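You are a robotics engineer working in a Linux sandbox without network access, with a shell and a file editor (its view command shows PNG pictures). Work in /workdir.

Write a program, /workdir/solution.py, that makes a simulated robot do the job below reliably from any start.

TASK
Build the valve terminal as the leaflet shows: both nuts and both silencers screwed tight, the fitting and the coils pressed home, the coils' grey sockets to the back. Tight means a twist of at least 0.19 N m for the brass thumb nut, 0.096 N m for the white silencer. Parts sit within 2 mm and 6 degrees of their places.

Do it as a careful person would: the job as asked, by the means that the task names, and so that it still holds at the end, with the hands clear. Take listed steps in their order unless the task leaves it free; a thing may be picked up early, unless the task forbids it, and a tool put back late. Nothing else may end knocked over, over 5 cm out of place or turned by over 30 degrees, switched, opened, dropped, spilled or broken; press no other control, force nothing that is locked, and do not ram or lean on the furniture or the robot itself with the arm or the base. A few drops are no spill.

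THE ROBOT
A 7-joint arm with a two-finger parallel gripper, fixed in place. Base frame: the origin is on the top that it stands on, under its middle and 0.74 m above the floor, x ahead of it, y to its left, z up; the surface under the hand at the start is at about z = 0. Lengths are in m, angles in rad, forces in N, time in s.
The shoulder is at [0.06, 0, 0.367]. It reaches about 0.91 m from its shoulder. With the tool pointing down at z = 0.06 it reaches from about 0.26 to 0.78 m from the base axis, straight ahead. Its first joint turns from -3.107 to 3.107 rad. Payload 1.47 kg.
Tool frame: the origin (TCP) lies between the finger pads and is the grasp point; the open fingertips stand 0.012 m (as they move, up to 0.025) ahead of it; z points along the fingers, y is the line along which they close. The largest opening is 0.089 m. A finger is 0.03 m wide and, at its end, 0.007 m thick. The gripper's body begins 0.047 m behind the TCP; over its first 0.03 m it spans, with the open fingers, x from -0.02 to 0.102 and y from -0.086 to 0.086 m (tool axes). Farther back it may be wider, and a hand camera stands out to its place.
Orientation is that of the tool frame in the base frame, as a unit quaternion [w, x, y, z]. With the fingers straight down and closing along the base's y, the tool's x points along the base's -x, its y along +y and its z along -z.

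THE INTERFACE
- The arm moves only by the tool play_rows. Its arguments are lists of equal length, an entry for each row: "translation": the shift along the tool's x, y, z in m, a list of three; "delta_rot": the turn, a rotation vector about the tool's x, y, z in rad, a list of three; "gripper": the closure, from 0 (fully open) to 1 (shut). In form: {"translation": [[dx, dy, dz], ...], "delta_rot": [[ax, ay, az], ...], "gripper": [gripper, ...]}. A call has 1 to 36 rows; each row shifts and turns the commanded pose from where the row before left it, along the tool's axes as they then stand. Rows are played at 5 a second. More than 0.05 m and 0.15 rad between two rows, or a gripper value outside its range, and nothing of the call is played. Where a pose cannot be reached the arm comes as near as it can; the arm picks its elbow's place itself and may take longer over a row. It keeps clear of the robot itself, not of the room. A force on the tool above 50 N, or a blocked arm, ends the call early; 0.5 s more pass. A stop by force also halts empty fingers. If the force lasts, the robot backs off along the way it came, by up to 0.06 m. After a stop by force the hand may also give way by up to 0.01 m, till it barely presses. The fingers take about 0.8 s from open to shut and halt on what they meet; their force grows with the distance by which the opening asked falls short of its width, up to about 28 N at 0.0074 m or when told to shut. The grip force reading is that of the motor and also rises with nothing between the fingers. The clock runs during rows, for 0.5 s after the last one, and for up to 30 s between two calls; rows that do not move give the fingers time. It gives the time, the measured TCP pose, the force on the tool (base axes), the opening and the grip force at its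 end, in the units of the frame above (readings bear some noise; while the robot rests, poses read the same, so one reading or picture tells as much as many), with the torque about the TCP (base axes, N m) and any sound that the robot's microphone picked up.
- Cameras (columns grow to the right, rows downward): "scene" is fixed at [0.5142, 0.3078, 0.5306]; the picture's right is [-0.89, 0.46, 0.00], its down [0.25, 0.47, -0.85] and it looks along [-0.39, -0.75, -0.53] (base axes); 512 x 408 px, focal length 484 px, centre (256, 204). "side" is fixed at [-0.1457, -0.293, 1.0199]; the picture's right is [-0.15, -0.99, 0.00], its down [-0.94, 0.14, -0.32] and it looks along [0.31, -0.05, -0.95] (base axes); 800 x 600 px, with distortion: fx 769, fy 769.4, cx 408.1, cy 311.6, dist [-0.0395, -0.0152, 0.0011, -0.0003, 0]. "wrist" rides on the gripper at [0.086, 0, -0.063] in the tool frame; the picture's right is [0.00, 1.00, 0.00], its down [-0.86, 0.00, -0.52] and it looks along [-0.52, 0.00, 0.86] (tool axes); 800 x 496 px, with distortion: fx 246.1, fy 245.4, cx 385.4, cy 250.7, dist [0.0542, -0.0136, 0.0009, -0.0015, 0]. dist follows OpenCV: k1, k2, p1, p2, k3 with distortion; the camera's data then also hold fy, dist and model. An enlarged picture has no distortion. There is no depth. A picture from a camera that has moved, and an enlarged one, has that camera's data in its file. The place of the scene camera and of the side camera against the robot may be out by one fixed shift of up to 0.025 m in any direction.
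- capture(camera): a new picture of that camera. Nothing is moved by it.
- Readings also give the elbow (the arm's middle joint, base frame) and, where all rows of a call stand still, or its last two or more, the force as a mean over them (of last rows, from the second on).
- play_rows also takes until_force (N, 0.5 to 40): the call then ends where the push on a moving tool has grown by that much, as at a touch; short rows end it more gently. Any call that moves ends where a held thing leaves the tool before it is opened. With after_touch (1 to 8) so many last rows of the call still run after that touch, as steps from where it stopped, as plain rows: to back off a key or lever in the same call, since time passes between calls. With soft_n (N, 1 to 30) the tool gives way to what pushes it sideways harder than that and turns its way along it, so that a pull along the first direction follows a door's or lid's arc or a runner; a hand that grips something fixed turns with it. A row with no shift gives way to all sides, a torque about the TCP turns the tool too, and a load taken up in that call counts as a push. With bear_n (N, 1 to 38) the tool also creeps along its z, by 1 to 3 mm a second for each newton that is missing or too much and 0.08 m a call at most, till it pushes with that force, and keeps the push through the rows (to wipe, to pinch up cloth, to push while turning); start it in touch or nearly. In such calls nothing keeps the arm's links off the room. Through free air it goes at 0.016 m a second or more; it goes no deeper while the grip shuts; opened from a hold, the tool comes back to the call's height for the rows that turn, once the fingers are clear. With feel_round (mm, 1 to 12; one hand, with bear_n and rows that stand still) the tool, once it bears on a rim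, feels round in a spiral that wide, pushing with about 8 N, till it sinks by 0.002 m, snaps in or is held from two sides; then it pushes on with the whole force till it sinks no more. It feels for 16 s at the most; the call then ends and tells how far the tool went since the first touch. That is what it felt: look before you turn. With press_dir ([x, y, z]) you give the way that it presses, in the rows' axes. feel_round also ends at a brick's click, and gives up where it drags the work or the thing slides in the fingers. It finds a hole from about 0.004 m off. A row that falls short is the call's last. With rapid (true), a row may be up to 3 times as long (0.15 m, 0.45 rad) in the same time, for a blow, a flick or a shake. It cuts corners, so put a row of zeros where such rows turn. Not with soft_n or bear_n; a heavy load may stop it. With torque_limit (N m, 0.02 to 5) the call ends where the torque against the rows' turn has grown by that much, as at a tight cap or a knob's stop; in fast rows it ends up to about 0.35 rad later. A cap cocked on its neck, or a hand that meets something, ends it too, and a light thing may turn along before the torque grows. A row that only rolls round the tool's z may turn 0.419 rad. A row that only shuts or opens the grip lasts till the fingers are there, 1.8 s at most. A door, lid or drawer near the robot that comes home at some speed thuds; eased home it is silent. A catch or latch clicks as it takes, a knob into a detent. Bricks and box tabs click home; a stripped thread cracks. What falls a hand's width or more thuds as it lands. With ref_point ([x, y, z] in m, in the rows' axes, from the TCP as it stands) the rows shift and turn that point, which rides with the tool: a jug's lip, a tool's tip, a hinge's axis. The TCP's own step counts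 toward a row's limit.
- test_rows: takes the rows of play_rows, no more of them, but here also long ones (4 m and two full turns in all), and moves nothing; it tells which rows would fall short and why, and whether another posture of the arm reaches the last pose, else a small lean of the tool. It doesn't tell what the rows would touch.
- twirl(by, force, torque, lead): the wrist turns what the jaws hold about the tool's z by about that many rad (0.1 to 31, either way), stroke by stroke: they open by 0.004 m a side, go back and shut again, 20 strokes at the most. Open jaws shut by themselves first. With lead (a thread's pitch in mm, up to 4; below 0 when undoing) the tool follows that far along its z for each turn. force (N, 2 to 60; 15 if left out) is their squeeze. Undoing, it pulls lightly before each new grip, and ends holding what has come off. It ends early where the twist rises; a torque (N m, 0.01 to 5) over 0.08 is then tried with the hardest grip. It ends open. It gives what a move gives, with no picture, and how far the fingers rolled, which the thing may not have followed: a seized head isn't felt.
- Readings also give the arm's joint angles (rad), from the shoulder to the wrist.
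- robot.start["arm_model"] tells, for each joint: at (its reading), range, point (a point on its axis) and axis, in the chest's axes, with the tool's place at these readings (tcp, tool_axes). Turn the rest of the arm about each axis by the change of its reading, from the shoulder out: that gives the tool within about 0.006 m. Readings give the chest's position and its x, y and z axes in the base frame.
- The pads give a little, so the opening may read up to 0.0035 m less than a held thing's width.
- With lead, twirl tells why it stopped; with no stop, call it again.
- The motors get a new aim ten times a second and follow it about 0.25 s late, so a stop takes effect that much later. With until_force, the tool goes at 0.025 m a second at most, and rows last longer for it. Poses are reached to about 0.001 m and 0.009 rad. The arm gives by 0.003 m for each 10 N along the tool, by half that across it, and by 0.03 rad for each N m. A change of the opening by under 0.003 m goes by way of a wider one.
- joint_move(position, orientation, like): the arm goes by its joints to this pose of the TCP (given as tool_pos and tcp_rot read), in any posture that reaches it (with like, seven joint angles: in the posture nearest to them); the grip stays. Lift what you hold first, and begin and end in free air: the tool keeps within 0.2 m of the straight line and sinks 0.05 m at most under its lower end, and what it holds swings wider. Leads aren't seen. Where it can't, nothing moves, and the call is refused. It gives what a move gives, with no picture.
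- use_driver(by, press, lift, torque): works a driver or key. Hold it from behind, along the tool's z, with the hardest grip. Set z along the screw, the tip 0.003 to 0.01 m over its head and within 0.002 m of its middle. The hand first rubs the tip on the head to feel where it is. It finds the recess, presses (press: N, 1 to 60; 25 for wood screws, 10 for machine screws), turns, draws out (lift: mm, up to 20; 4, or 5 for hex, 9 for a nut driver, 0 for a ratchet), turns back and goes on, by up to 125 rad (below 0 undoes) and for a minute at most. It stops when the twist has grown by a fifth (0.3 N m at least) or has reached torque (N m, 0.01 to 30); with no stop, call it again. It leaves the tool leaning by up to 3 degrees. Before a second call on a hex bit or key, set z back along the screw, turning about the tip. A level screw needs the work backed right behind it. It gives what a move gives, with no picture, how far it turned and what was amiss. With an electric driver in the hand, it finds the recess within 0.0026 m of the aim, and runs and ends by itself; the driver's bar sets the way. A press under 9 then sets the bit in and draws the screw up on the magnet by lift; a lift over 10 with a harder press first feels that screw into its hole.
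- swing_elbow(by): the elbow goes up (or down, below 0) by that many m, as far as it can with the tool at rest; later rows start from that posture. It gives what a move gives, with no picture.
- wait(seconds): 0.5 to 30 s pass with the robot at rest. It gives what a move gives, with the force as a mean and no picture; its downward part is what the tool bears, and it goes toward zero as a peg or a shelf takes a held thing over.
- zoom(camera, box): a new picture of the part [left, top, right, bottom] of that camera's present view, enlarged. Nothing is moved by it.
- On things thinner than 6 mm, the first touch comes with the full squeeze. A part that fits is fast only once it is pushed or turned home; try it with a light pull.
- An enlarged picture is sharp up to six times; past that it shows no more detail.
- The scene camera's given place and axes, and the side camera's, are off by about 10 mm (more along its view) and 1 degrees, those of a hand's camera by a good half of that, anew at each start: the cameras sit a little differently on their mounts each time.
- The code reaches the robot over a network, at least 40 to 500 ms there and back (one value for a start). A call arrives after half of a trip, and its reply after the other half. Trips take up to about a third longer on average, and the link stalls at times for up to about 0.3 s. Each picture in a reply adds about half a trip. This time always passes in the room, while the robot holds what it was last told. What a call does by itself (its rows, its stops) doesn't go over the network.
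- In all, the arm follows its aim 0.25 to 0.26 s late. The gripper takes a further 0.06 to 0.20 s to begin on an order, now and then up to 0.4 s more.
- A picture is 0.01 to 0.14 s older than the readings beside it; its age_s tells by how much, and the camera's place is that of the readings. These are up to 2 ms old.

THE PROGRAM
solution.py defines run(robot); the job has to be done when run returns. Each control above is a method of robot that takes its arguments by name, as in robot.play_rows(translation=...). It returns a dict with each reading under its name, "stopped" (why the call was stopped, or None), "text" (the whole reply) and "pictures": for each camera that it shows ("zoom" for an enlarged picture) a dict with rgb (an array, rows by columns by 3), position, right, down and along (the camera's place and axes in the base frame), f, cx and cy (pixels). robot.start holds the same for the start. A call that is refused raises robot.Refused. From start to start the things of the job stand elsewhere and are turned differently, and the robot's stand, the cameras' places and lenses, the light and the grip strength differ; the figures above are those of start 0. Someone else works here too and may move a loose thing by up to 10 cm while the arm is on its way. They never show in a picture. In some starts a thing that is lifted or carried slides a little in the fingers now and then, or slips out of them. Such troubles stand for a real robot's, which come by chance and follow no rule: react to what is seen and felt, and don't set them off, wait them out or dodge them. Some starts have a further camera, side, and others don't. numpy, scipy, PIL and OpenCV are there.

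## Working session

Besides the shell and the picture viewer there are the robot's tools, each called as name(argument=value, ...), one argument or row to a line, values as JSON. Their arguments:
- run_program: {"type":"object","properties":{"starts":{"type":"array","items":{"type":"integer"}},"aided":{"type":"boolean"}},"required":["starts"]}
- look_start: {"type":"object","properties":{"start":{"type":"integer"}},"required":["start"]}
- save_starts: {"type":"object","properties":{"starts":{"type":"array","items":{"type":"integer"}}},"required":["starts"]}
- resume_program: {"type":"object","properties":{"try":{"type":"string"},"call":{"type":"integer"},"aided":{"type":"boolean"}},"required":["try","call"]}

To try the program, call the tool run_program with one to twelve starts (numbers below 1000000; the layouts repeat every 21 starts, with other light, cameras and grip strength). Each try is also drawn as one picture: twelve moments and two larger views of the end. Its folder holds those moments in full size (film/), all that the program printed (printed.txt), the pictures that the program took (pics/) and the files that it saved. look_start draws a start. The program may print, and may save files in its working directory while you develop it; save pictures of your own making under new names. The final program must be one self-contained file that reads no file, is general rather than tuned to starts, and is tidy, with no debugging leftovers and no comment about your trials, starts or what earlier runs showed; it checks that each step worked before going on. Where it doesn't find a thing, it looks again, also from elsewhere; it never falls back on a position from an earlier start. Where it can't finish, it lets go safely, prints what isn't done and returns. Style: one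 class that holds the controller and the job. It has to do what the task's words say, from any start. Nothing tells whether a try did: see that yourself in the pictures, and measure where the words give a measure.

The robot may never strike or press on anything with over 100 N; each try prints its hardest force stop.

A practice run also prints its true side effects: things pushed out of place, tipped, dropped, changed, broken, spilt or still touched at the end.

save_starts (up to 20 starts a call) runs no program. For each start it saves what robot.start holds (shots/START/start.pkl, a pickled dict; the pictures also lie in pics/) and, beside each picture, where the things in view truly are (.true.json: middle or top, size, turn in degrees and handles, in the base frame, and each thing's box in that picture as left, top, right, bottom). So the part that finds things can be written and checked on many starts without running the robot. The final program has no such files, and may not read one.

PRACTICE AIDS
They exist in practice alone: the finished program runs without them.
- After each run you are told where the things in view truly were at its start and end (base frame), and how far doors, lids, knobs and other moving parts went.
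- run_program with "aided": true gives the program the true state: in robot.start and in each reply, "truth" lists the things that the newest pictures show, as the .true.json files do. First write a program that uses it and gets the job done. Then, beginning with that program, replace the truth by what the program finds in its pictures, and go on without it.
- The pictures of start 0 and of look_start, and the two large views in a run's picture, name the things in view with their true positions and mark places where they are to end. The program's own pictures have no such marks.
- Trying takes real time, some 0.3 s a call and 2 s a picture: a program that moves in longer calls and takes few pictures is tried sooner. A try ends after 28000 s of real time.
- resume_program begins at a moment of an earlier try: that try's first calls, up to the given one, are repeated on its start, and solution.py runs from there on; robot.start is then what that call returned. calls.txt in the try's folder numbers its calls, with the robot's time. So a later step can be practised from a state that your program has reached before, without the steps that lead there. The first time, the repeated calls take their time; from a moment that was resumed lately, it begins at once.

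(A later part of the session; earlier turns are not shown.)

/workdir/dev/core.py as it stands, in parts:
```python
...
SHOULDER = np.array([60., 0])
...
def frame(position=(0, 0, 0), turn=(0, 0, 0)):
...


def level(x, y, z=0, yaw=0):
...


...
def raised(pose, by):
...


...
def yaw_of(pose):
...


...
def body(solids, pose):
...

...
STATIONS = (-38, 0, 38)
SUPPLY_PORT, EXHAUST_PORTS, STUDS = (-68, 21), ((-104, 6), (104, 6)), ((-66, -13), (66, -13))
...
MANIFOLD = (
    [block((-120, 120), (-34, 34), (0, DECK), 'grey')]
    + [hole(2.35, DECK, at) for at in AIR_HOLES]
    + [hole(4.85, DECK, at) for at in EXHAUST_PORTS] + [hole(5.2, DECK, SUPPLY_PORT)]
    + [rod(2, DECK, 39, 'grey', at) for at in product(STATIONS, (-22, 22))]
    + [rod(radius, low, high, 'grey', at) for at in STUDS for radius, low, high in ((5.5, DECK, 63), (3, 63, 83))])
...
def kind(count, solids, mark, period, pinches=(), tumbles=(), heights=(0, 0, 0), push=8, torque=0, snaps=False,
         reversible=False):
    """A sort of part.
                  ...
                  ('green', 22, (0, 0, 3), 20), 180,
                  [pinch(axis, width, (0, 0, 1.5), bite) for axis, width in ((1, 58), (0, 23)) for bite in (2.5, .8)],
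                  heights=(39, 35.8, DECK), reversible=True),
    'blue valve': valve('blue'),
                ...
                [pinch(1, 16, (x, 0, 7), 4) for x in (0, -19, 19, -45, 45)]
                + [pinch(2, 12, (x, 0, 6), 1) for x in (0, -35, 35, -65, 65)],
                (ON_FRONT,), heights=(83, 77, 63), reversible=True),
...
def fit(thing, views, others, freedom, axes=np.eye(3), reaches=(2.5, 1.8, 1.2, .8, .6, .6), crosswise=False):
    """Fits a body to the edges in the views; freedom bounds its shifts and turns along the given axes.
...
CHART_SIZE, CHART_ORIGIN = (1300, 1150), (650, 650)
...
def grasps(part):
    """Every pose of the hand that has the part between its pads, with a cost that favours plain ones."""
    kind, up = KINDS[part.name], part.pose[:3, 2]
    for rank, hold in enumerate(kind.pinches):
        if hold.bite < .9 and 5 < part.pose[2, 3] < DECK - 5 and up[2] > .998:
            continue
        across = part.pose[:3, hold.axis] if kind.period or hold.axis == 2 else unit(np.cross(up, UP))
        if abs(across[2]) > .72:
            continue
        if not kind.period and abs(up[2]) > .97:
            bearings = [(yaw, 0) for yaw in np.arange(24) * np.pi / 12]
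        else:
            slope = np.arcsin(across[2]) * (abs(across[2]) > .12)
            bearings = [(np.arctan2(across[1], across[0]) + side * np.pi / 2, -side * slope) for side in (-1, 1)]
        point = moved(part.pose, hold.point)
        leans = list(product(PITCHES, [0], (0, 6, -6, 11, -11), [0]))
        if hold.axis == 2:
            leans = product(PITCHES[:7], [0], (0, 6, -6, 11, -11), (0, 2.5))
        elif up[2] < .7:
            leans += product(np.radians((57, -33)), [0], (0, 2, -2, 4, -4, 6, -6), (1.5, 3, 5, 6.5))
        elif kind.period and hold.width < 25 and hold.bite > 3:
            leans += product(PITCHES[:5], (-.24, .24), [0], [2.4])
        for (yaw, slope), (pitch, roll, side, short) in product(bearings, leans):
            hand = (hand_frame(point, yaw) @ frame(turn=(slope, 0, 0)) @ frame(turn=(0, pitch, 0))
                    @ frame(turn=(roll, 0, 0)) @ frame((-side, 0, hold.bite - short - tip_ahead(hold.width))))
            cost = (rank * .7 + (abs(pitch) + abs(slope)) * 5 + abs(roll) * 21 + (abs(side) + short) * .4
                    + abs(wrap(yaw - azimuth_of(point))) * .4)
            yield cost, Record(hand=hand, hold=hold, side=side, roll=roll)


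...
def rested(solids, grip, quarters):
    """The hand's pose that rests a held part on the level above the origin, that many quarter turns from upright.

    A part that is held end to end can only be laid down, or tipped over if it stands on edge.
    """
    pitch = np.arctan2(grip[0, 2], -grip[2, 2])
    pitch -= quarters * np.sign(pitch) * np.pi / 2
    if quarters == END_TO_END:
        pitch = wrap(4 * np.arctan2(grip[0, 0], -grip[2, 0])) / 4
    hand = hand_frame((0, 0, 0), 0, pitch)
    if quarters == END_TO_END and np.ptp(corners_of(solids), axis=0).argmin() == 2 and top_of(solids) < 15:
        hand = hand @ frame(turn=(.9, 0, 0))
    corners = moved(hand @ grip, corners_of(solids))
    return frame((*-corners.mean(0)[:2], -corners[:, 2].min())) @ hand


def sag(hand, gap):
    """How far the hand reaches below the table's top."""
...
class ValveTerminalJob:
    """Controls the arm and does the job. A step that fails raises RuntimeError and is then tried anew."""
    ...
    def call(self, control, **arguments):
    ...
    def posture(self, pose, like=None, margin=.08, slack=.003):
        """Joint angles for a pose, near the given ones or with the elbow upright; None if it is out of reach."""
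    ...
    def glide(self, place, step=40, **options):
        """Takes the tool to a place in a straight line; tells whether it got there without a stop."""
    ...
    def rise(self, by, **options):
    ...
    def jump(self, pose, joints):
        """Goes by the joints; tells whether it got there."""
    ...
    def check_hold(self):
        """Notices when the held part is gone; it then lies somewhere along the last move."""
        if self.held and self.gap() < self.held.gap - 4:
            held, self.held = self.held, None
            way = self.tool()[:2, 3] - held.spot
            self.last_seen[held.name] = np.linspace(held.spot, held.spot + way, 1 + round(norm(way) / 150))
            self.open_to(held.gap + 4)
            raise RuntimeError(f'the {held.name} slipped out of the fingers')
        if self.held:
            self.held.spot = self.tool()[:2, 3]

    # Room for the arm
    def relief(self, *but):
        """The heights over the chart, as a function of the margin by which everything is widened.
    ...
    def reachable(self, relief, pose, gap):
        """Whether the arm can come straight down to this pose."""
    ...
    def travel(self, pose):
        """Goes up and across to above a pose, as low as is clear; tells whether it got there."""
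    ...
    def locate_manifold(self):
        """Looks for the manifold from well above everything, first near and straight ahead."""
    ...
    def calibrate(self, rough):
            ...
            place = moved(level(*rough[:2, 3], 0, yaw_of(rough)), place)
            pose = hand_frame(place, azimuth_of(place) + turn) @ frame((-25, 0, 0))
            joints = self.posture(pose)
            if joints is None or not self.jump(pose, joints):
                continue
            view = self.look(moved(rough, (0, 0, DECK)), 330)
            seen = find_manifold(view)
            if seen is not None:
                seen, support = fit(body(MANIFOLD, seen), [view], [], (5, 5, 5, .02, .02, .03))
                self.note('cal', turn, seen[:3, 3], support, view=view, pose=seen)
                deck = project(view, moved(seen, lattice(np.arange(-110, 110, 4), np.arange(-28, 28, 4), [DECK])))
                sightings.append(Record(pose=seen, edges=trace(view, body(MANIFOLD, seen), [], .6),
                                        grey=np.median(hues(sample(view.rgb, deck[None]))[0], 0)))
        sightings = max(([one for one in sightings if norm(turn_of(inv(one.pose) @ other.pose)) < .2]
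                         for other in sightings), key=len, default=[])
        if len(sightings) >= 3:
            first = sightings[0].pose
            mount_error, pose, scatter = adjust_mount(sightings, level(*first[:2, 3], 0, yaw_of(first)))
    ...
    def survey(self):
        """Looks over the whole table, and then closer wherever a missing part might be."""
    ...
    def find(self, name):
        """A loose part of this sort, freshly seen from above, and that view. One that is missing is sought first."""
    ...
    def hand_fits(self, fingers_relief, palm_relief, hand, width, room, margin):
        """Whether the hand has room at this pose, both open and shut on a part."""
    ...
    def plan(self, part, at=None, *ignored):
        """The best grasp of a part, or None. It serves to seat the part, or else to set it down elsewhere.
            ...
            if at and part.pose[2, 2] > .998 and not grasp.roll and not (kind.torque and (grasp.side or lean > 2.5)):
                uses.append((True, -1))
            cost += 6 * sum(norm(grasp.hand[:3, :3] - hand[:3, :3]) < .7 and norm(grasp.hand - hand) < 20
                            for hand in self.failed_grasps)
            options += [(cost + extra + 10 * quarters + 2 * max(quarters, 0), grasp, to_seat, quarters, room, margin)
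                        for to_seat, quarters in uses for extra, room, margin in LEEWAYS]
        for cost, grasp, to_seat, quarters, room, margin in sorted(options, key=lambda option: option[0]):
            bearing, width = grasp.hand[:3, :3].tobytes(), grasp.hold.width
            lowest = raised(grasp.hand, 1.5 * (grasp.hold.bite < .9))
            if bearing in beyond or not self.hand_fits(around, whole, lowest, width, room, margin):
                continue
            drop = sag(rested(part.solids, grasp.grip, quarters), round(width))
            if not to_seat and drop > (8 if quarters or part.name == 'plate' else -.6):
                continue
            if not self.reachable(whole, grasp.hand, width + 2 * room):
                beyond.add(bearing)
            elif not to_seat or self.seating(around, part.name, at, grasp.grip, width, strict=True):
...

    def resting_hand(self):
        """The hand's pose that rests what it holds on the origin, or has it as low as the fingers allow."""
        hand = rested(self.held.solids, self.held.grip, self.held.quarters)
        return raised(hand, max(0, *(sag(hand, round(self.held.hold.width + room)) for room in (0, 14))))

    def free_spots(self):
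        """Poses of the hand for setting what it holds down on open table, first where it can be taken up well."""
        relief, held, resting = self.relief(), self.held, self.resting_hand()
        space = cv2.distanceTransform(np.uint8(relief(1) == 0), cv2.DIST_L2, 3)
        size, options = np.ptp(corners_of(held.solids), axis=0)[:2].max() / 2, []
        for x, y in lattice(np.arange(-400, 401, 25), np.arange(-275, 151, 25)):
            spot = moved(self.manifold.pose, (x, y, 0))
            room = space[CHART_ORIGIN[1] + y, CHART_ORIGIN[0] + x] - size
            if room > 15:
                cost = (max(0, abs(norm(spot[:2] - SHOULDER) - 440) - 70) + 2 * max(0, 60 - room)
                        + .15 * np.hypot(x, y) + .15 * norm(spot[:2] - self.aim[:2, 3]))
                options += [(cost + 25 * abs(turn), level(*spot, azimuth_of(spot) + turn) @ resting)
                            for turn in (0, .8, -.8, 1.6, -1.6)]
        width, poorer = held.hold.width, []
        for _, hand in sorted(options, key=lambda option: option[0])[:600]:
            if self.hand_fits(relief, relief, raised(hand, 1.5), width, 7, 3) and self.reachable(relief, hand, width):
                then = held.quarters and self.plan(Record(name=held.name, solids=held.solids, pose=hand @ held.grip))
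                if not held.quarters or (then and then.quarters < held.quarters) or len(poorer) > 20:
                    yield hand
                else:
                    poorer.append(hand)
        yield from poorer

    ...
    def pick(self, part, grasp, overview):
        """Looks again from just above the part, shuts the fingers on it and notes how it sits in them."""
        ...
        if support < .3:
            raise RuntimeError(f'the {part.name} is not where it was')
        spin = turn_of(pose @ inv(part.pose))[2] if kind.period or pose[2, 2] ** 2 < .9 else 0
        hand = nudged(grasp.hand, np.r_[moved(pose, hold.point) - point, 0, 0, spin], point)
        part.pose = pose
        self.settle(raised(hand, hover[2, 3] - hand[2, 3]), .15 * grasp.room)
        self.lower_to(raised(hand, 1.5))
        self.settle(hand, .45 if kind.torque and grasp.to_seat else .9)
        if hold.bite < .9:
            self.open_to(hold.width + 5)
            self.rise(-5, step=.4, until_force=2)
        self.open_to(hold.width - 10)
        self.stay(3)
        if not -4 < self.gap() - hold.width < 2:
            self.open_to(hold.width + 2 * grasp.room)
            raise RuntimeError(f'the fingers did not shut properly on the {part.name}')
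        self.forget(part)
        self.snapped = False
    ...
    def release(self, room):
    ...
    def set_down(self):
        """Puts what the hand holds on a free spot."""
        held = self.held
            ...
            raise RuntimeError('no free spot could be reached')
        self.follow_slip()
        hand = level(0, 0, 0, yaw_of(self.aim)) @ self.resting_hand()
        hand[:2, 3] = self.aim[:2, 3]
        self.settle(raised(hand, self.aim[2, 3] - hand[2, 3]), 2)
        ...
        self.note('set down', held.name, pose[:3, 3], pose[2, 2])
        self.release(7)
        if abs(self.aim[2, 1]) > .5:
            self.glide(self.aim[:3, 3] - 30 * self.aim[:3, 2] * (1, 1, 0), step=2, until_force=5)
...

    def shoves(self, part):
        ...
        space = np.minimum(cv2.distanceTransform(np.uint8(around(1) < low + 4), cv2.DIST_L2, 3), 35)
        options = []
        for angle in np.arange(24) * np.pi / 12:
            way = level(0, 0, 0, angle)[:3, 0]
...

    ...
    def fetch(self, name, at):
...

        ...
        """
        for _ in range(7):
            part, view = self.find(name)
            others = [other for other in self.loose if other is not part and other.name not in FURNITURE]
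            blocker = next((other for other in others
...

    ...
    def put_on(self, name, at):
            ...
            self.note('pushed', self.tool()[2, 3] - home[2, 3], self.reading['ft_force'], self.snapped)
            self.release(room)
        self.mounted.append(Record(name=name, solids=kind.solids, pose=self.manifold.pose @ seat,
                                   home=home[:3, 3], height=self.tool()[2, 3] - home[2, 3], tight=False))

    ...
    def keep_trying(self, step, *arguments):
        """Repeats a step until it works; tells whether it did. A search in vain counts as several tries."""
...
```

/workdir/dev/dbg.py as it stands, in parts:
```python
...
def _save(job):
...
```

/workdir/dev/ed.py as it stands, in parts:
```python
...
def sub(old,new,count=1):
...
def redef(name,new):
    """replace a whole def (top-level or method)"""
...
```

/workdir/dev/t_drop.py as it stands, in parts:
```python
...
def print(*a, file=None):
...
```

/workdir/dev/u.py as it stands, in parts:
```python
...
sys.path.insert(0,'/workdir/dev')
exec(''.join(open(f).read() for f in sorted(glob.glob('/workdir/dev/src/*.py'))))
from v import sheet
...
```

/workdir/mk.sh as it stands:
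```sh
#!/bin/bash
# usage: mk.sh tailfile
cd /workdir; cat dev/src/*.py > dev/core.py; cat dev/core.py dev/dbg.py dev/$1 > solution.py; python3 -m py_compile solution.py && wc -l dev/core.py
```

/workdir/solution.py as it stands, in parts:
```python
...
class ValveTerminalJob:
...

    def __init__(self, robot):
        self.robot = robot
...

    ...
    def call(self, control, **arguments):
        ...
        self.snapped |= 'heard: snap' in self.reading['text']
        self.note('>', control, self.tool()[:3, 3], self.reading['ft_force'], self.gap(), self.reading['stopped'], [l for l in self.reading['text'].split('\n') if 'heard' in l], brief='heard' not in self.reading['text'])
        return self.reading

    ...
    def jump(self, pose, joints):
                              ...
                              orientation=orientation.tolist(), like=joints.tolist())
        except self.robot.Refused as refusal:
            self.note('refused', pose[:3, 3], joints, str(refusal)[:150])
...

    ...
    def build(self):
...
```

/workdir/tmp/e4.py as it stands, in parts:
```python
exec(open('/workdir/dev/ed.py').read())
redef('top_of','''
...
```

View /workdir/tmp/a.png

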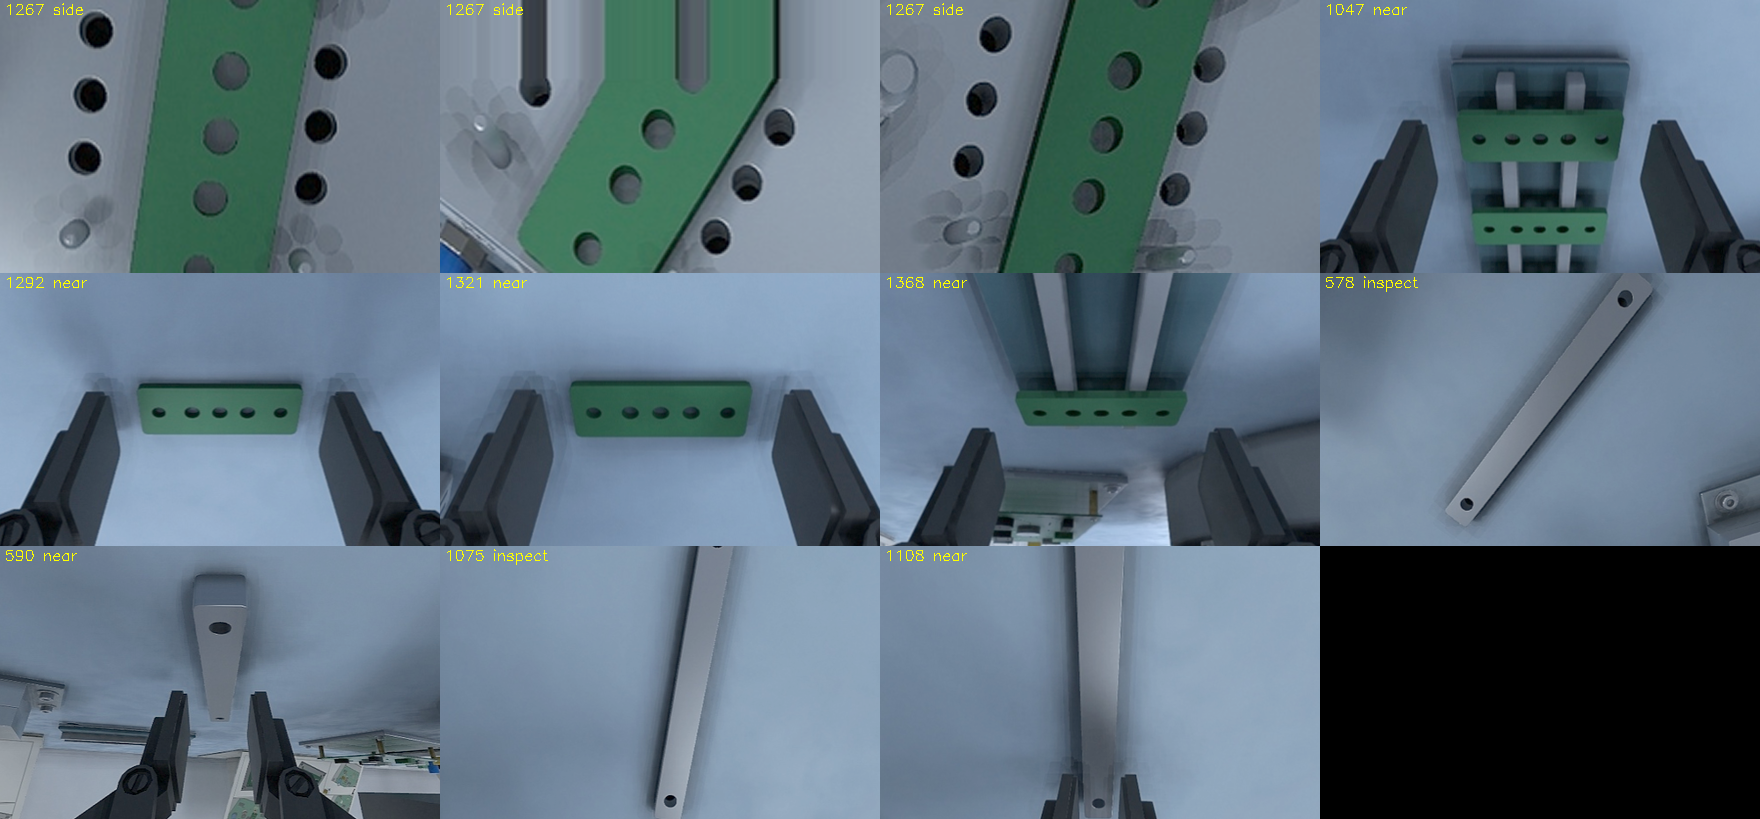

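```bash
cd /workdir && cat > tmp/e1.py <<'EOF'
exec(open('/workdir/dev/ed.py').read())
redef('pinch','''
def pinch(axis, width, point, bite, by_feel=False):
    """A way to hold a part: the closing axis, the width, the point between the pads and how far the tips pass it.

    With by_feel the fingertips go down till they touch what the part lies on.
    """
    return Record(axis=axis, width=width, point=np.array(point, float), bite=bite, by_feel=by_feel)
''')
sub('''                  [pinch(axis, width, (0, 0, 1.5), bite) for axis, width in ((1, 58), (0, 23)) for bite in (2.5, .8)],
''','''                  [pinch(axis, width, (0, 0, 1.5), bite, by_feel)
                   for axis, width in ((1, 58), (0, 23)) for bite, by_feel in ((2.5, False), (.8, True))],
''')
sub('pinch(2, 12, (x, 0, 6), 1)','pinch(2, 12, (x, 0, 6), -2.5)')
sub('if hold.bite < .9 and 5 <','if hold.by_feel and 5 <')
sub('1.5 * (grasp.hold.bite < .9)','1.5 * grasp.hold.by_feel')
sub('        if hold.bite < .9:\n','        if hold.by_feel:\n')
sub('frame(turn=(.9, 0, 0))','frame(turn=(.85, 0, 0))')
redef('resting_hand','''
    def resting_hand(self):
        """The hand's pose that rests what it holds on the origin, as far as the fingers allow, and how far they open."""
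        hand = rested(self.held.solids, self.held.grip, self.held.quarters)
        room = 2 if abs(hand[2, 1]) > .5 else 7
        return raised(hand, max(0, *(sag(hand, round(self.held.hold.width + wider)) for wider in (0, 2 * room)))), room
''')
sub('relief, held, resting = self.relief(), self.held, self.resting_hand()','relief, held, (resting, room) = self.relief(), self.held, self.resting_hand()')
sub('''            room = space[CHART_ORIGIN[1] + y, CHART_ORIGIN[0] + x] - size
            if room > 15:
                cost = (max(0, abs(norm(spot[:2] - SHOULDER) - 440) - 70) + 2 * max(0, 60 - room)''','''            spare = space[CHART_ORIGIN[1] + y, CHART_ORIGIN[0] + x] - size
            if spare > 15:
                cost = (max(0, abs(norm(spot[:2] - SHOULDER) - 440) - 70) + 2 * max(0, 60 - spare)''')
sub('''            if self.hand_fits(relief, relief, raised(hand, 1.5), width, 7, 3) and self.reachable(relief, hand, width):''','''            if self.hand_fits(relief, relief, raised(hand, 2), width, room, 3) and self.reachable(relief, hand, width):''')
sub('''        hand = level(0, 0, 0, yaw_of(self.aim)) @ self.resting_hand()
''','''        hand, room = self.resting_hand()
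        hand = level(0, 0, 0, yaw_of(self.aim)) @ hand
''')
sub('''        self.release(7)
        if abs(self.aim[2, 1]) > .5:''','''        self.release(room)
        if abs(hand[2, 1]) > .5:''')
EOF
python3 tmp/e1.py; cat > dev/t_bar.py <<'EOF'
def run(robot):
    """practice only: stands the bar on edge and lets the program lay it flat again"""
    job = ValveTerminalJob(robot); t=time.time()
    try:
        job.locate_manifold(); job.survey()
        for k in range(3):
            part, view = job.find('bar'); job.tries = k
            if part.pose[2,2] > .9:
                g = job.plan(part); job.pick(part, g, view)
                hand = next(job.free_spots()); job.travel(raised(hand, 60)); 
                h = hand @ frame(turn=(1.15, 0, 0)); h = raised(h, sag(h, 30) + 4)
                job.jump(raised(h, 60), job.posture(raised(h, 60))); job.glide(h[:3, 3], step=4, until_force=4); job.release(7)
                job.glide(job.aim[:3, 3] - 40 * job.aim[:3, 2] * (1, 1, 0), step=3)
            for n in range(4):
                part, view = job.find('bar'); print(round(part.pose[2,2], 2), end=' ')
                if part.pose[2,2] > .9: break
                g = job.plan(part); job.pick(part, g, view); job.set_down()
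            print('|', end=' ')
    except Exception:
        print(traceback.format_exc()[-500:])
    finally:
        _save(job); print('real', round(time.time()-t))
EOF
./mk.sh t_bar.py
```

```text
1985 dev/core.py
```

run_program(
  starts=[3,9],
  aided=true,
)

```text
start 3: the program ran to its end; ended at 308 s after 148 calls; force stops 0; side effects: none; picture: runs/032_start3/film.png
truly, at the start (base frame, m): green seal plate middle [0.373, 0.14, 0.018], turned -33.0 degrees; blue valve middle [0.407, -0.204, 0.029], turned 34.0 degrees; green seal plate middle [0.418, 0.11, 0.018], turned -33.0 degrees; red valve middle [0.301, 0.074, 0.029], turned -142.0 degrees; green seal plate middle [0.463, 0.081, 0.018], turned -33.0 degrees; yellow valve middle [0.324, -0.17, 0.029], turned -55.0 degrees; clamp bar middle [0.263, -0.059, 0.006], turned -103.0 degrees; black solenoid coil middle [0.755, -0.342, 0.013], turned 7.0 degrees; black solenoid coil middle [0.621, -0.095, 0.013], turned -176.0 degrees; black solenoid coil middle [0.653, -0.222, 0.013], turned 88.0 degrees; brass thumb nut middle [0.744, -0.24, 0.011], turned -122.0 degrees; brass thumb nut middle [0.52, -0.487, 0.011], turned -169.0 degrees; white silencer middle [0.568, -0.252, 0.026], turned 142.0 degrees; white silencer middle [0.579, -0.159, 0.022], turned -56.0 degrees; blue supply fitting middle [0.492, -0.264, 0.014], turned 74.0 degrees; seal rest middle [0.418, 0.11, 0.008], turned -33.0 degrees
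truly, at the end (base frame, m): green seal plate middle [0.373, 0.14, 0.018], turned -33.0 degrees; blue valve middle [0.407, -0.204, 0.029], turned 34.0 degrees; green seal plate middle [0.418, 0.11, 0.018], turned -33.0 degrees; red valve middle [0.301, 0.074, 0.029], turned -142.0 degrees; green seal plate middle [0.463, 0.081, 0.018], turned -33.0 degrees; yellow valve middle [0.324, -0.17, 0.029], turned -55.0 degrees; clamp bar middle [0.42, -0.352, 0.006], turned -43.0 degrees; black solenoid coil middle [0.755, -0.342, 0.013], turned 7.0 degrees; black solenoid coil middle [0.621, -0.095, 0.013], turned -176.0 degrees; black solenoid coil middle [0.653, -0.222, 0.013], turned 88.0 degrees; brass thumb nut middle [0.744, -0.24, 0.011], turned -122.0 degrees; brass thumb nut middle [0.52, -0.487, 0.011], turned -169.0 degrees; white silencer middle [0.568, -0.252, 0.026], turned 142.0 degrees; white silencer middle [0.579, -0.159, 0.022], turned -56.0 degrees; blue supply fitting middle [0.492, -0.264, 0.014], turned 74.0 degrees; fitting holder middle [0.649, -0.337, 0.007], turned -45.0 degrees
0.0 1.0 | 1.0 | 1.0 | real 232

start 9: the program ran to its end; ended at 215 s after 110 calls; force stops 0; side effects: none; picture: runs/032_start9/film.png
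truly, at the start (base frame, m): green seal plate middle [0.146, 0.307, 0.018], turned 0.0 degrees; blue valve middle [0.439, 0.1, 0.029], turned 146.0 degrees; green seal plate middle [0.2, 0.307, 0.018], turned 0.0 degrees; red valve middle [0.263, 0.124, 0.029], turned -8.0 degrees; green seal plate middle [0.254, 0.307, 0.018], turned 0.0 degrees; yellow valve middle [0.121, 0.429, 0.029], turned 90.0 degrees; clamp bar middle [0.395, 0.334, 0.006], turned -17.0 degrees; black solenoid coil middle [0.333, 0.258, 0.013], turned 161.0 degrees; black solenoid coil middle [0.707, 0.006, 0.013], turned -115.0 degrees; black solenoid coil middle [0.791, 0.359, 0.013], turned -32.0 degrees; brass thumb nut middle [0.431, 0.263, 0.011], turned -89.0 degrees; brass thumb nut middle [0.583, -0.042, 0.011], turned -120.0 degrees; white silencer middle [0.306, 0.054, 0.022], turned 85.0 degrees; white silencer middle [0.738, 0.306, 0.022], turned 147.0 degrees; blue supply fitting middle [0.7, 0.41, 0.014], turned 165.0 degrees; leaflet middle [0.428, 0.506, 0.133], turned 1.0 degrees
truly, at the end (base frame, m): green seal plate middle [0.146, 0.307, 0.018], turned 0.0 degrees; blue valve middle [0.439, 0.1, 0.029], turned 146.0 degrees; green seal plate middle [0.2, 0.307, 0.018], turned 0.0 degrees; red valve middle [0.263, 0.124, 0.029], turned -8.0 degrees; green seal plate middle [0.254, 0.307, 0.018], turned 0.0 degrees; yellow valve middle [0.121, 0.429, 0.029], turned 90.0 degrees; clamp bar middle [0.447, -0.022, 0.006], turned -6.0 degrees; black solenoid coil middle [0.333, 0.258, 0.013], turned 161.0 degrees; black solenoid coil middle [0.707, 0.006, 0.013], turned -115.0 degrees; black solenoid coil middle [0.791, 0.359, 0.013], turned -32.0 degrees; brass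 thumb nut middle [0.431, 0.263, 0.011], turned -89.0 degrees; brass thumb nut middle [0.583, -0.042, 0.011], turned -120.0 degrees; white silencer middle [0.306, 0.054, 0.022], turned 85.0 degrees; white silencer middle [0.738, 0.306, 0.022], turned 147.0 degrees; blue supply fitting middle [0.7, 0.41, 0.014], turned 165.0 degrees; fitting holder middle [0.698, 0.17, 0.007], turned 0.0 degrees
1.0 | 1.0 | 1.0 | real 168
```

```bash
cd /workdir && sed -i 's/for k in range(3):/for k in range(8):/; s/frame(turn=(1.15, 0, 0))/frame(turn=((1.45, -1.45, 1.3, -1.3)[k % 4], 0, 0))/; s/job.tries = k/job.tries = k % 3/' dev/t_bar.py; ./mk.sh t_bar.py
```

```text
1985 dev/core.py
```

run_program(
  starts=[3,9],
  aided=true,
)

```text
start 3: the program ran to its end; ended at 312 s after 147 calls; force stops 0; side effects: none; picture: runs/033_start3/film.png
truly, at the start (base frame, m): green seal plate middle [0.373, 0.14, 0.018], turned -33.0 degrees; blue valve middle [0.407, -0.204, 0.029], turned 34.0 degrees; green seal plate middle [0.418, 0.11, 0.018], turned -33.0 degrees; red valve middle [0.301, 0.074, 0.029], turned -142.0 degrees; green seal plate middle [0.463, 0.081, 0.018], turned -33.0 degrees; yellow valve middle [0.324, -0.17, 0.029], turned -55.0 degrees; clamp bar middle [0.263, -0.059, 0.006], turned -103.0 degrees; black solenoid coil middle [0.755, -0.342, 0.013], turned 7.0 degrees; black solenoid coil middle [0.621, -0.095, 0.013], turned -176.0 degrees; black solenoid coil middle [0.653, -0.222, 0.013], turned 88.0 degrees; brass thumb nut middle [0.744, -0.24, 0.011], turned -122.0 degrees; brass thumb nut middle [0.52, -0.487, 0.011], turned -169.0 degrees; white silencer middle [0.568, -0.252, 0.026], turned 142.0 degrees; white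 silencer middle [0.579, -0.159, 0.022], turned -56.0 degrees; blue supply fitting middle [0.492, -0.264, 0.014], turned 74.0 degrees; seal rest middle [0.418, 0.11, 0.008], turned -33.0 degrees
truly, at the end (base frame, m): green seal plate middle [0.373, 0.14, 0.018], turned -33.0 degrees; blue valve middle [0.407, -0.204, 0.029], turned 34.0 degrees; green seal plate middle [0.418, 0.11, 0.018], turned -33.0 degrees; red valve middle [0.301, 0.074, 0.029], turned -142.0 degrees; green seal plate middle [0.463, 0.081, 0.018], turned -33.0 degrees; yellow valve middle [0.324, -0.17, 0.029], turned -55.0 degrees; clamp bar middle [0.366, -0.478, 0.006], turned -46.0 degrees; black solenoid coil middle [0.755, -0.342, 0.013], turned 7.0 degrees; black solenoid coil middle [0.621, -0.095, 0.013], turned -176.0 degrees; black solenoid coil middle [0.653, -0.222, 0.013], turned 88.0 degrees; brass thumb nut middle [0.744, -0.24, 0.011], turned -122.0 degrees; brass thumb nut middle [0.52, -0.487, 0.011], turned -169.0 degrees; white silencer middle [0.614, -0.257, 0.01], turned -76.0 degrees; white silencer middle [0.579, -0.159, 0.022], turned -56.0 degrees; blue supply fitting middle [0.527, -0.245, 0.008], turned -36.0 degrees; fitting holder middle [0.649, -0.337, 0.007], turned -45.0 degrees
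1.0 | 1.0 | 1.0 | 1.0 | Traceback (most recent call last):
  File "solution.py", line 2012, in run
    g = job.plan(part); job.pick(part, g, view)
                        ~~~~~~~~^^^^^^^^^^^^^^^
  File "solution.py", line 1605, in pick
    raise RuntimeError(f'the {part.name} is not where it was')
RuntimeError: the bar is not where it was

real 227

start 9: the program ran to its end; ended at 673 s after 325 calls; force stops 0; side effects: none; picture: runs/033_start9/film.png
truly, at the start (base frame, m): green seal plate middle [0.146, 0.307, 0.018], turned 0.0 degrees; blue valve middle [0.439, 0.1, 0.029], turned 146.0 degrees; green seal plate middle [0.2, 0.307, 0.018], turned 0.0 degrees; red valve middle [0.263, 0.124, 0.029], turned -8.0 degrees; green seal plate middle [0.254, 0.307, 0.018], turned 0.0 degrees; yellow valve middle [0.121, 0.429, 0.029], turned 90.0 degrees; clamp bar middle [0.395, 0.334, 0.006], turned -17.0 degrees; black solenoid coil middle [0.333, 0.258, 0.013], turned 161.0 degrees; black solenoid coil middle [0.707, 0.006, 0.013], turned -115.0 degrees; black solenoid coil middle [0.791, 0.359, 0.013], turned -32.0 degrees; brass thumb nut middle [0.431, 0.263, 0.011], turned -89.0 degrees; brass thumb nut middle [0.583, -0.042, 0.011], turned -120.0 degrees; white silencer middle [0.306, 0.054, 0.022], turned 85.0 degrees; white silencer middle [0.738, 0.306, 0.022], turned 147.0 degrees; blue supply fitting middle [0.7, 0.41, 0.014], turned 165.0 degrees; leaflet middle [0.428, 0.506, 0.133], turned 1.0 degrees
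truly, at the end (base frame, m): green seal plate middle [0.146, 0.307, 0.018], turned 0.0 degrees; blue valve middle [0.439, 0.108, 0.029], turned 143.0 degrees; green seal plate middle [0.2, 0.307, 0.018], turned 0.0 degrees; red valve middle [0.263, 0.124, 0.029], turned -8.0 degrees; green seal plate middle [0.254, 0.307, 0.018], turned 0.0 degrees; yellow valve middle [0.121, 0.429, 0.029], turned 90.0 degrees; clamp bar middle [0.441, -0.064, 0.006], turned -8.0 degrees; black solenoid coil middle [0.333, 0.258, 0.013], turned 161.0 degrees; black solenoid coil middle [0.707, 0.006, 0.013], turned -115.0 degrees; black solenoid coil middle [0.791, 0.359, 0.013], turned -32.0 degrees; brass thumb nut middle [0.431, 0.263, 0.011], turned -89.0 degrees; brass thumb nut middle [0.583, -0.042, 0.011], turned -120.0 degrees; white silencer middle [0.306, 0.054, 0.022], turned 85.0 degrees; white silencer middle [0.738, 0.306, 0.022], turned 147.0 degrees; blue supply fitting middle [0.7, 0.41, 0.014], turned 165.0 degrees
1.0 | 1.0 | 0.11 1.0 | 1.0 | 1.0 | 1.0 | 1.0 | 1.0 | real 516
```

```bash
cd /workdir && cat > dev/fin.py <<'EOF'
"""builds the final solution.py from dev/src"""
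import glob,re,ast,sys
s=''.join(open(f).read() for f in sorted(glob.glob('/workdir/dev/src/*.py')))
s='\n'.join(l for l in s.split('\n') if 'self.note(' not in l).replace(' as refusal:',':')
s+='\n\ndef run(robot):\n    ValveTerminalJob(robot).build()\n'
out=sys.argv[1] if len(sys.argv)>1 else '/workdir/solution.py'
open(out,'w').write(s); T=ast.parse(s)
for n,l in enumerate(s.split('\n'),1):
    if len(l)>120 or l!=l.rstrip(): print('LONG',n,len(l),l.strip()[:150])
used={n.id for n in ast.walk(T) if isinstance(n,ast.Name) and isinstance(n.ctx,ast.Load)}|{n.attr for n in ast.walk(T) if isinstance(n,ast.Attribute) and isinstance(n.ctx,ast.Load)}
for f in ast.walk(T):
    if isinstance(f,ast.FunctionDef):
        st={n.id for n in ast.walk(f) if isinstance(n,ast.Name) and isinstance(n.ctx,ast.Store)}|{a.arg for a in f.args.args}; ld={n.id for n in ast.walk(f) if isinstance(n,ast.Name) and isinstance(n.ctx,ast.Load)}
        if st-ld-{'_','self'}: print('UNUSED in',f.name,st-ld-{'_','self'})
        if f.name not in used and f.name not in('run','__init__'): print('DEAD',f.name)
    if isinstance(f,ast.Call) and getattr(f.func,'id','')=='Record':
        for k in f.keywords:
            if k.arg and k.arg not in {n.attr for n in ast.walk(T) if isinstance(n,ast.Attribute) and isinstance(n.ctx,ast.Load)}: print('FIELD',k.arg)
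for n in T.body:
    if isinstance(n,ast.Assign):
        for t in ast.walk(n.targets[0]):
            if isinstance(t,ast.Name) and t.id not in used: print('DEADVAR',t.id)
    if isinstance(n,(ast.Import,ast.ImportFrom)):
        for a in n.names:
            if (a.asname or a.name) not in used: print('IMPORT',a.name)
print(len(s.split('\n')),'lines')
EOF
python3 dev/fin.py tmp/final.py
```

```text
LONG 225 122 LEAFLET = ([('fitting', SUPPLY_PORT)] + [('silencer', at) for at in EXHAUST_PORTS] + [('plate', (x, 0)) for x in STATIONS]
LONG 1172 121 picture = self.call('zoom', camera='wrist', box=np.r_[middle - half, middle + half].tolist())['pictures']['zoom']
LONG 1545 121 """The hand's pose that rests what it holds on the origin, as far as the fingers allow, and how far they open."""
LONG 1667 121 options += [(cost + abs(side) / 4 + abs(pitch) * 8 + 2 * rank + (turn % 2 == 0), angle, side, z, turn, pitch)
UNUSED in calibrate {'support'}
UNUSED in take_over {'view'}
1959 lines
```

```bash
cd /workdir && cat runs/0[23]*_start*/trace.txt | grep -o "heard: [a-z, ]*" | tr ',' '\n' | sed 's/heard://; s/ //g' | sort | uniq -c; grep -h twirl runs/031_start3[03]/trace.txt | cut -c1-260 | head -9; grep -h "] twirl" runs/0[23]*_start*/trace.txt | grep "asked for" | awk '{print $3}' | sort | uniq -c
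```

```text
      1 pop
    117 snap
     37 thud
[253] twirl 0.14 [-0.69 -0.04 -0.79] 29.8 ['fingers rolled: 0.733', 'strokes: 2', 'stopped: the twist at the wrist rose to the torque asked for']
[267] twirl 0.157 [-0.59 -0.54  0.01] 29.6 ['fingers rolled: 0.035', 'strokes: 2', 'stopped: the twist at the wrist rose to the torque asked for']
[423] twirl 0.14 [ 0.56 -0.31  0.29] 30.7 ['fingers rolled: 0.559', 'strokes: 2', 'stopped: the twist at the wrist rose to the torque asked for']
[436] twirl 0.157 [0.56 0.29 0.09] 29.8 ['fingers rolled: 0.035', 'strokes: 2', 'stopped: the twist at the wrist rose to the torque asked for']
[918] twirl 0.225 [-0.55  0.57  1.34] 38.1 ['fingers rolled: 0.471', 'strokes: 2', 'stopped: the twist at the wrist rose to the torque asked for']
[1120] twirl 0.225 [ 0.23  0.13 -0.67] 37.7 ['fingers rolled: 0.384', 'strokes: 2', 'stopped: the twist at the wrist rose to the torque asked for']
[1134] twirl 0.252 [-0.07  0.33 -0.97] 38.2 ['fingers rolled: 0.279', 'strokes: 2', 'stopped: the twist at the wrist rose to the torque asked for']
[254] twirl 0.14 [ 0.66  0.04 -0.59] 29.7 ['fingers rolled: 0.559', 'strokes: 2', 'stopped: the twist at the wrist rose to the torque asked for']
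[266] twirl 0.157 [ 0.66  0.24 -0.69] 30.2 ['fingers rolled: 0.035', 'strokes: 2', 'stopped: the twist at the wrist rose to the torque asked for']
      1 0.129
     50 0.14
     51 0.157
      7 0.207
     40 0.225
     24 0.252
```

```bash
cd /workdir && for f in runs/0[123]*_start*/trace.txt; do r=$(grep "] twirl" $f | grep "asked for" | awk '$3>0.18{printf "%s ",$3}'); [ -n "$r" ] && echo "$(basename $(dirname $f) | sed 's/.*start//') $r"; done | sort -n | awk '{a[$1]=a[$1] " |" substr($0,length($1)+1)} END{for(k in a) print k, a[k]}' | sort -n | sed 's/0\.//g' | cut -c1-150; grep -l "pop" runs/0[23]*_start*/trace.txt; grep -h "] twirl 0.2" runs/031_start30/full.txt | tail -22 | cut -c1-170
```

```text
0  | 225 225 252  | 225 252 
1  | 203 225 
2  | 225 225 
3  | 225 225  | 225 252 
4  | 225 225 252  | 225 252 225 252 
5  | 225 225 
6  | 225 225  | 225 252 225 252 
7  | 225 252 225  | 225 252 225 
8  | 225 225 
10  | 225 252 225 252 
11  | 225 252 225 
12  | 225 252 225 
13  | 207 252  | 225 225 252 
14  | 225 252 225 252 
16  | 225 252 225 
17  | 207 207 
19  | 207 207 
22  | 225 252 225 252 
23  | 225 225 
26  | 207 225 
30  | 225 225 252 
33  | 225 252 225 252 
34  | 225 207 252 
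runs/028_start15/trace.txt
[870] twirl 0.225 [ 0.45 -0.33  1.84] 38.0 ['fingers rolled: 2.793', 'strokes: 2']
[881] twirl 0.225 [-0.15  0.07  1.94] 37.9 ['fingers rolled: 2.793', 'strokes: 2']
[891] twirl 0.225 [-0.15 -0.23  0.74] 37.9 ['fingers rolled: 2.793', 'strokes: 2']
[901] twirl 0.225 [-0.55  0.27  1.34] 37.4 ['fingers rolled: 2.793', 'strokes: 2']
[918] twirl 0.225 [-0.55  0.57  1.34] 38.1 ['fingers rolled: 0.471', 'strokes: 2', 'stopped: the twist at the wrist rose to the torque asked for']
[931] twirl 0.252 [-0.45 -0.33  0.04] 37.8 ['fingers rolled: 1.204', 'strokes: 2']
[964] twirl 0.225 [-0.07 -0.17  5.23] 37.6 ['fingers rolled: 1.396', 'strokes: 2']
[974] twirl 0.225 [ 0.03 -0.67  4.63] 37.6 ['fingers rolled: 2.793', 'strokes: 2']
[984] twirl 0.225 [-0.17 -0.27  3.83] 37.8 ['fingers rolled: 2.793', 'strokes: 2']
[995] twirl 0.225 [ 0.13 -0.47  3.83] 37.7 ['fingers rolled: 2.793', 'strokes: 2']
[1005] twirl 0.225 [ 0.03 -0.37  3.33] 37.9 ['fingers rolled: 2.793', 'strokes: 2']
[1016] twirl 0.225 [ 0.13 -0.57  3.43] 37.7 ['fingers rolled: 2.793', 'strokes: 2']
[1026] twirl 0.225 [-0.07 -0.07  2.63] 38.1 ['fingers rolled: 2.793', 'strokes: 2']
[1036] twirl 0.225 [ 0.13 -0.57  2.43] 37.8 ['fingers rolled: 2.793', 'strokes: 2']
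[1047] twirl 0.225 [ 0.43 -0.77  2.33] 37.8 ['fingers rolled: 2.793', 'strokes: 2']
[1062] twirl 0.225 [ 0.23 -0.77  1.13] 37.5 ['fingers rolled: 2.793', 'strokes: 2']
[1072] twirl 0.225 [ 0.13 -0.27  0.63] 37.6 ['fingers rolled: 2.793', 'strokes: 2']
[1082] twirl 0.225 [-0.07 -0.37  0.13] 38.4 ['fingers rolled: 2.793', 'strokes: 2']
[1093] twirl 0.225 [ 0.23 -0.67  0.23] 37.4 ['fingers rolled: 2.793', 'strokes: 2']
[1103] twirl 0.225 [-0.27  0.23 -0.27] 37.9 ['fingers rolled: 2.793', 'strokes: 2']
[1120] twirl 0.225 [ 0.23  0.13 -0.67] 37.7 ['fingers rolled: 0.384', 'strokes: 2', 'stopped: the twist at the wrist rose to the torque asked for']
[1134] twirl 0.252 [-0.07  0.33 -0.97] 38.2 ['fingers rolled: 0.279', 'strokes: 2', 'stopped: the twist at the wrist rose to the torque asked for']
```

```bash
cd /workdir && cat > tmp/e1.py <<'EOF'
exec(open('/workdir/dev/ed.py').read())
sub('''LEAFLET = ([('fitting', SUPPLY_PORT)] + [('silencer', at) for at in EXHAUST_PORTS] + [('plate', (x, 0)) for x in STATIONS]
           + [(f'{colour} valve', (x, 0)) for colour, x in zip(('blue', 'red', 'yellow'), STATIONS)]
           + [('bar', (0, -13))] + [('nut', at) for at in STUDS] + [('coil', (x, 16)) for x in STATIONS])
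''','''LEAFLET = [
    ('fitting', SUPPLY_PORT),
    *(('silencer', at) for at in EXHAUST_PORTS),
    *(('plate', (x, 0)) for x in STATIONS),
    *((f'{colour} valve', (x, 0)) for colour, x in zip(('blue', 'red', 'yellow'), STATIONS)),
    ('bar', (0, -13)),
    *(('nut', at) for at in STUDS),
    *(('coil', (x, 16)) for x in STATIONS),
]
''')
sub('''        picture = self.call('zoom', camera='wrist', box=np.r_[middle - half, middle + half].tolist())['pictures']['zoom']
''','''        box = np.r_[middle - half, middle + half].tolist()
        picture = self.call('zoom', camera='wrist', box=box)['pictures']['zoom']
''')
sub('''"""The hand's pose that rests what it holds on the origin, as far as the fingers allow, and how far they open."""''','''"""The hand's pose that rests what it holds on the origin, if the fingers allow, and how far they then open."""''')
sub('''            options += [(cost + abs(side) / 4 + abs(pitch) * 8 + 2 * rank + (turn % 2 == 0), angle, side, z, turn, pitch)
                        for side, (rank, z), turn, pitch in product((0, 8, -8, 16, -16), enumerate(
                            (min(low + 5, middle[2] - 1), middle[2], high - 4)), range(4), (0, .45, -.45))]
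''','''            for side, (rank, z), turn, pitch in product((0, 8, -8, 16, -16), enumerate(zs), range(4), (0, .45, -.45)):
                awkward = abs(side) / 4 + abs(pitch) * 8 + 2 * rank + (turn % 2 == 0)
                options.append((cost + awkward, angle, side, z, turn, pitch))
''')
sub('''        options = []
        for angle in np.arange(24) * np.pi / 12:''','''        zs, options = (min(low + 5, middle[2] - 1), middle[2], high - 4), []
        for angle in np.arange(24) * np.pi / 12:''')
sub('''                seen, support = fit(body(MANIFOLD, seen), [view], [], (5, 5, 5, .02, .02, .03))
                self.note('cal', turn, seen[:3, 3], support, view=view, pose=seen)''','''                seen, _ = fit(body(MANIFOLD, seen), [view], [], (5, 5, 5, .02, .02, .03))
                self.note('cal', turn, seen[:3, 3], _, view=view, pose=seen)''')
sub('''        part, view = self.find(name)
        seat = self.manifold.pose @ level(*at, kind.seated)''','''        part, _ = self.find(name)
        seat = self.manifold.pose @ level(*at, kind.seated)''')
redef('let_go','''
    def put_away(self):
        if self.held:
            self.set_down()

    def let_go(self):
        """Leaves whatever is in the fingers on a free spot or else right below, and takes the hand clear."""
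        if not self.keep_trying(self.put_away) and self.held:
            self.rise(-self.aim[2, 3], step=3, until_force=4)
            self.release(5)
        self.rise(max(0, 220 - self.aim[2, 3]))
''')
sub('''        if self.held:
            self.set_down()
        if len(self.mounted) > done:''','''        self.put_away()
        if len(self.mounted) > done:''')
EOF
python3 tmp/e1.py; python3 dev/fin.py tmp/final.py; sed -n '/def keep_trying/,$p' tmp/final.py
```

```text
1969 lines
    def keep_trying(self, step, *arguments):
        """Repeats a step until it works; tells whether it did. A search in vain counts as several tries."""
        self.tries = 0
        while self.tries < 14:
            try:
                step(*arguments)
                return True
            except Exception as trouble:
                print(f'Trouble: {trouble}.')
                self.tries += 5 if isinstance(trouble, LookupError) else 1
        return False

    def put_away(self):
        if self.held:
            self.set_down()

    def let_go(self):
        """Leaves whatever is in the fingers on a free spot or else right below, and takes the hand clear."""
        if not self.keep_trying(self.put_away) and self.held:
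            self.rise(-self.aim[2, 3], step=3, until_force=4)
            self.release(5)
        self.rise(max(0, 220 - self.aim[2, 3]))

    def build(self):
        steps = list(LEAFLET)
        if self.keep_trying(self.locate_manifold) and self.keep_trying(self.survey):
            while steps and self.keep_trying(self.mount_part, *steps[0], len(self.mounted)):
                steps.pop(0)
        self.keep_trying(self.let_go)
        print('Not done: ' + ', '.join(name for name, _ in steps) + '.' if steps else 'The valve terminal is built.')


def run(robot):
    ValveTerminalJob(robot).build()
```

```bash
cd /workdir && python3 dev/fin.py && cp solution.py tmp/final_v1.py
```

```text
1969 lines
```

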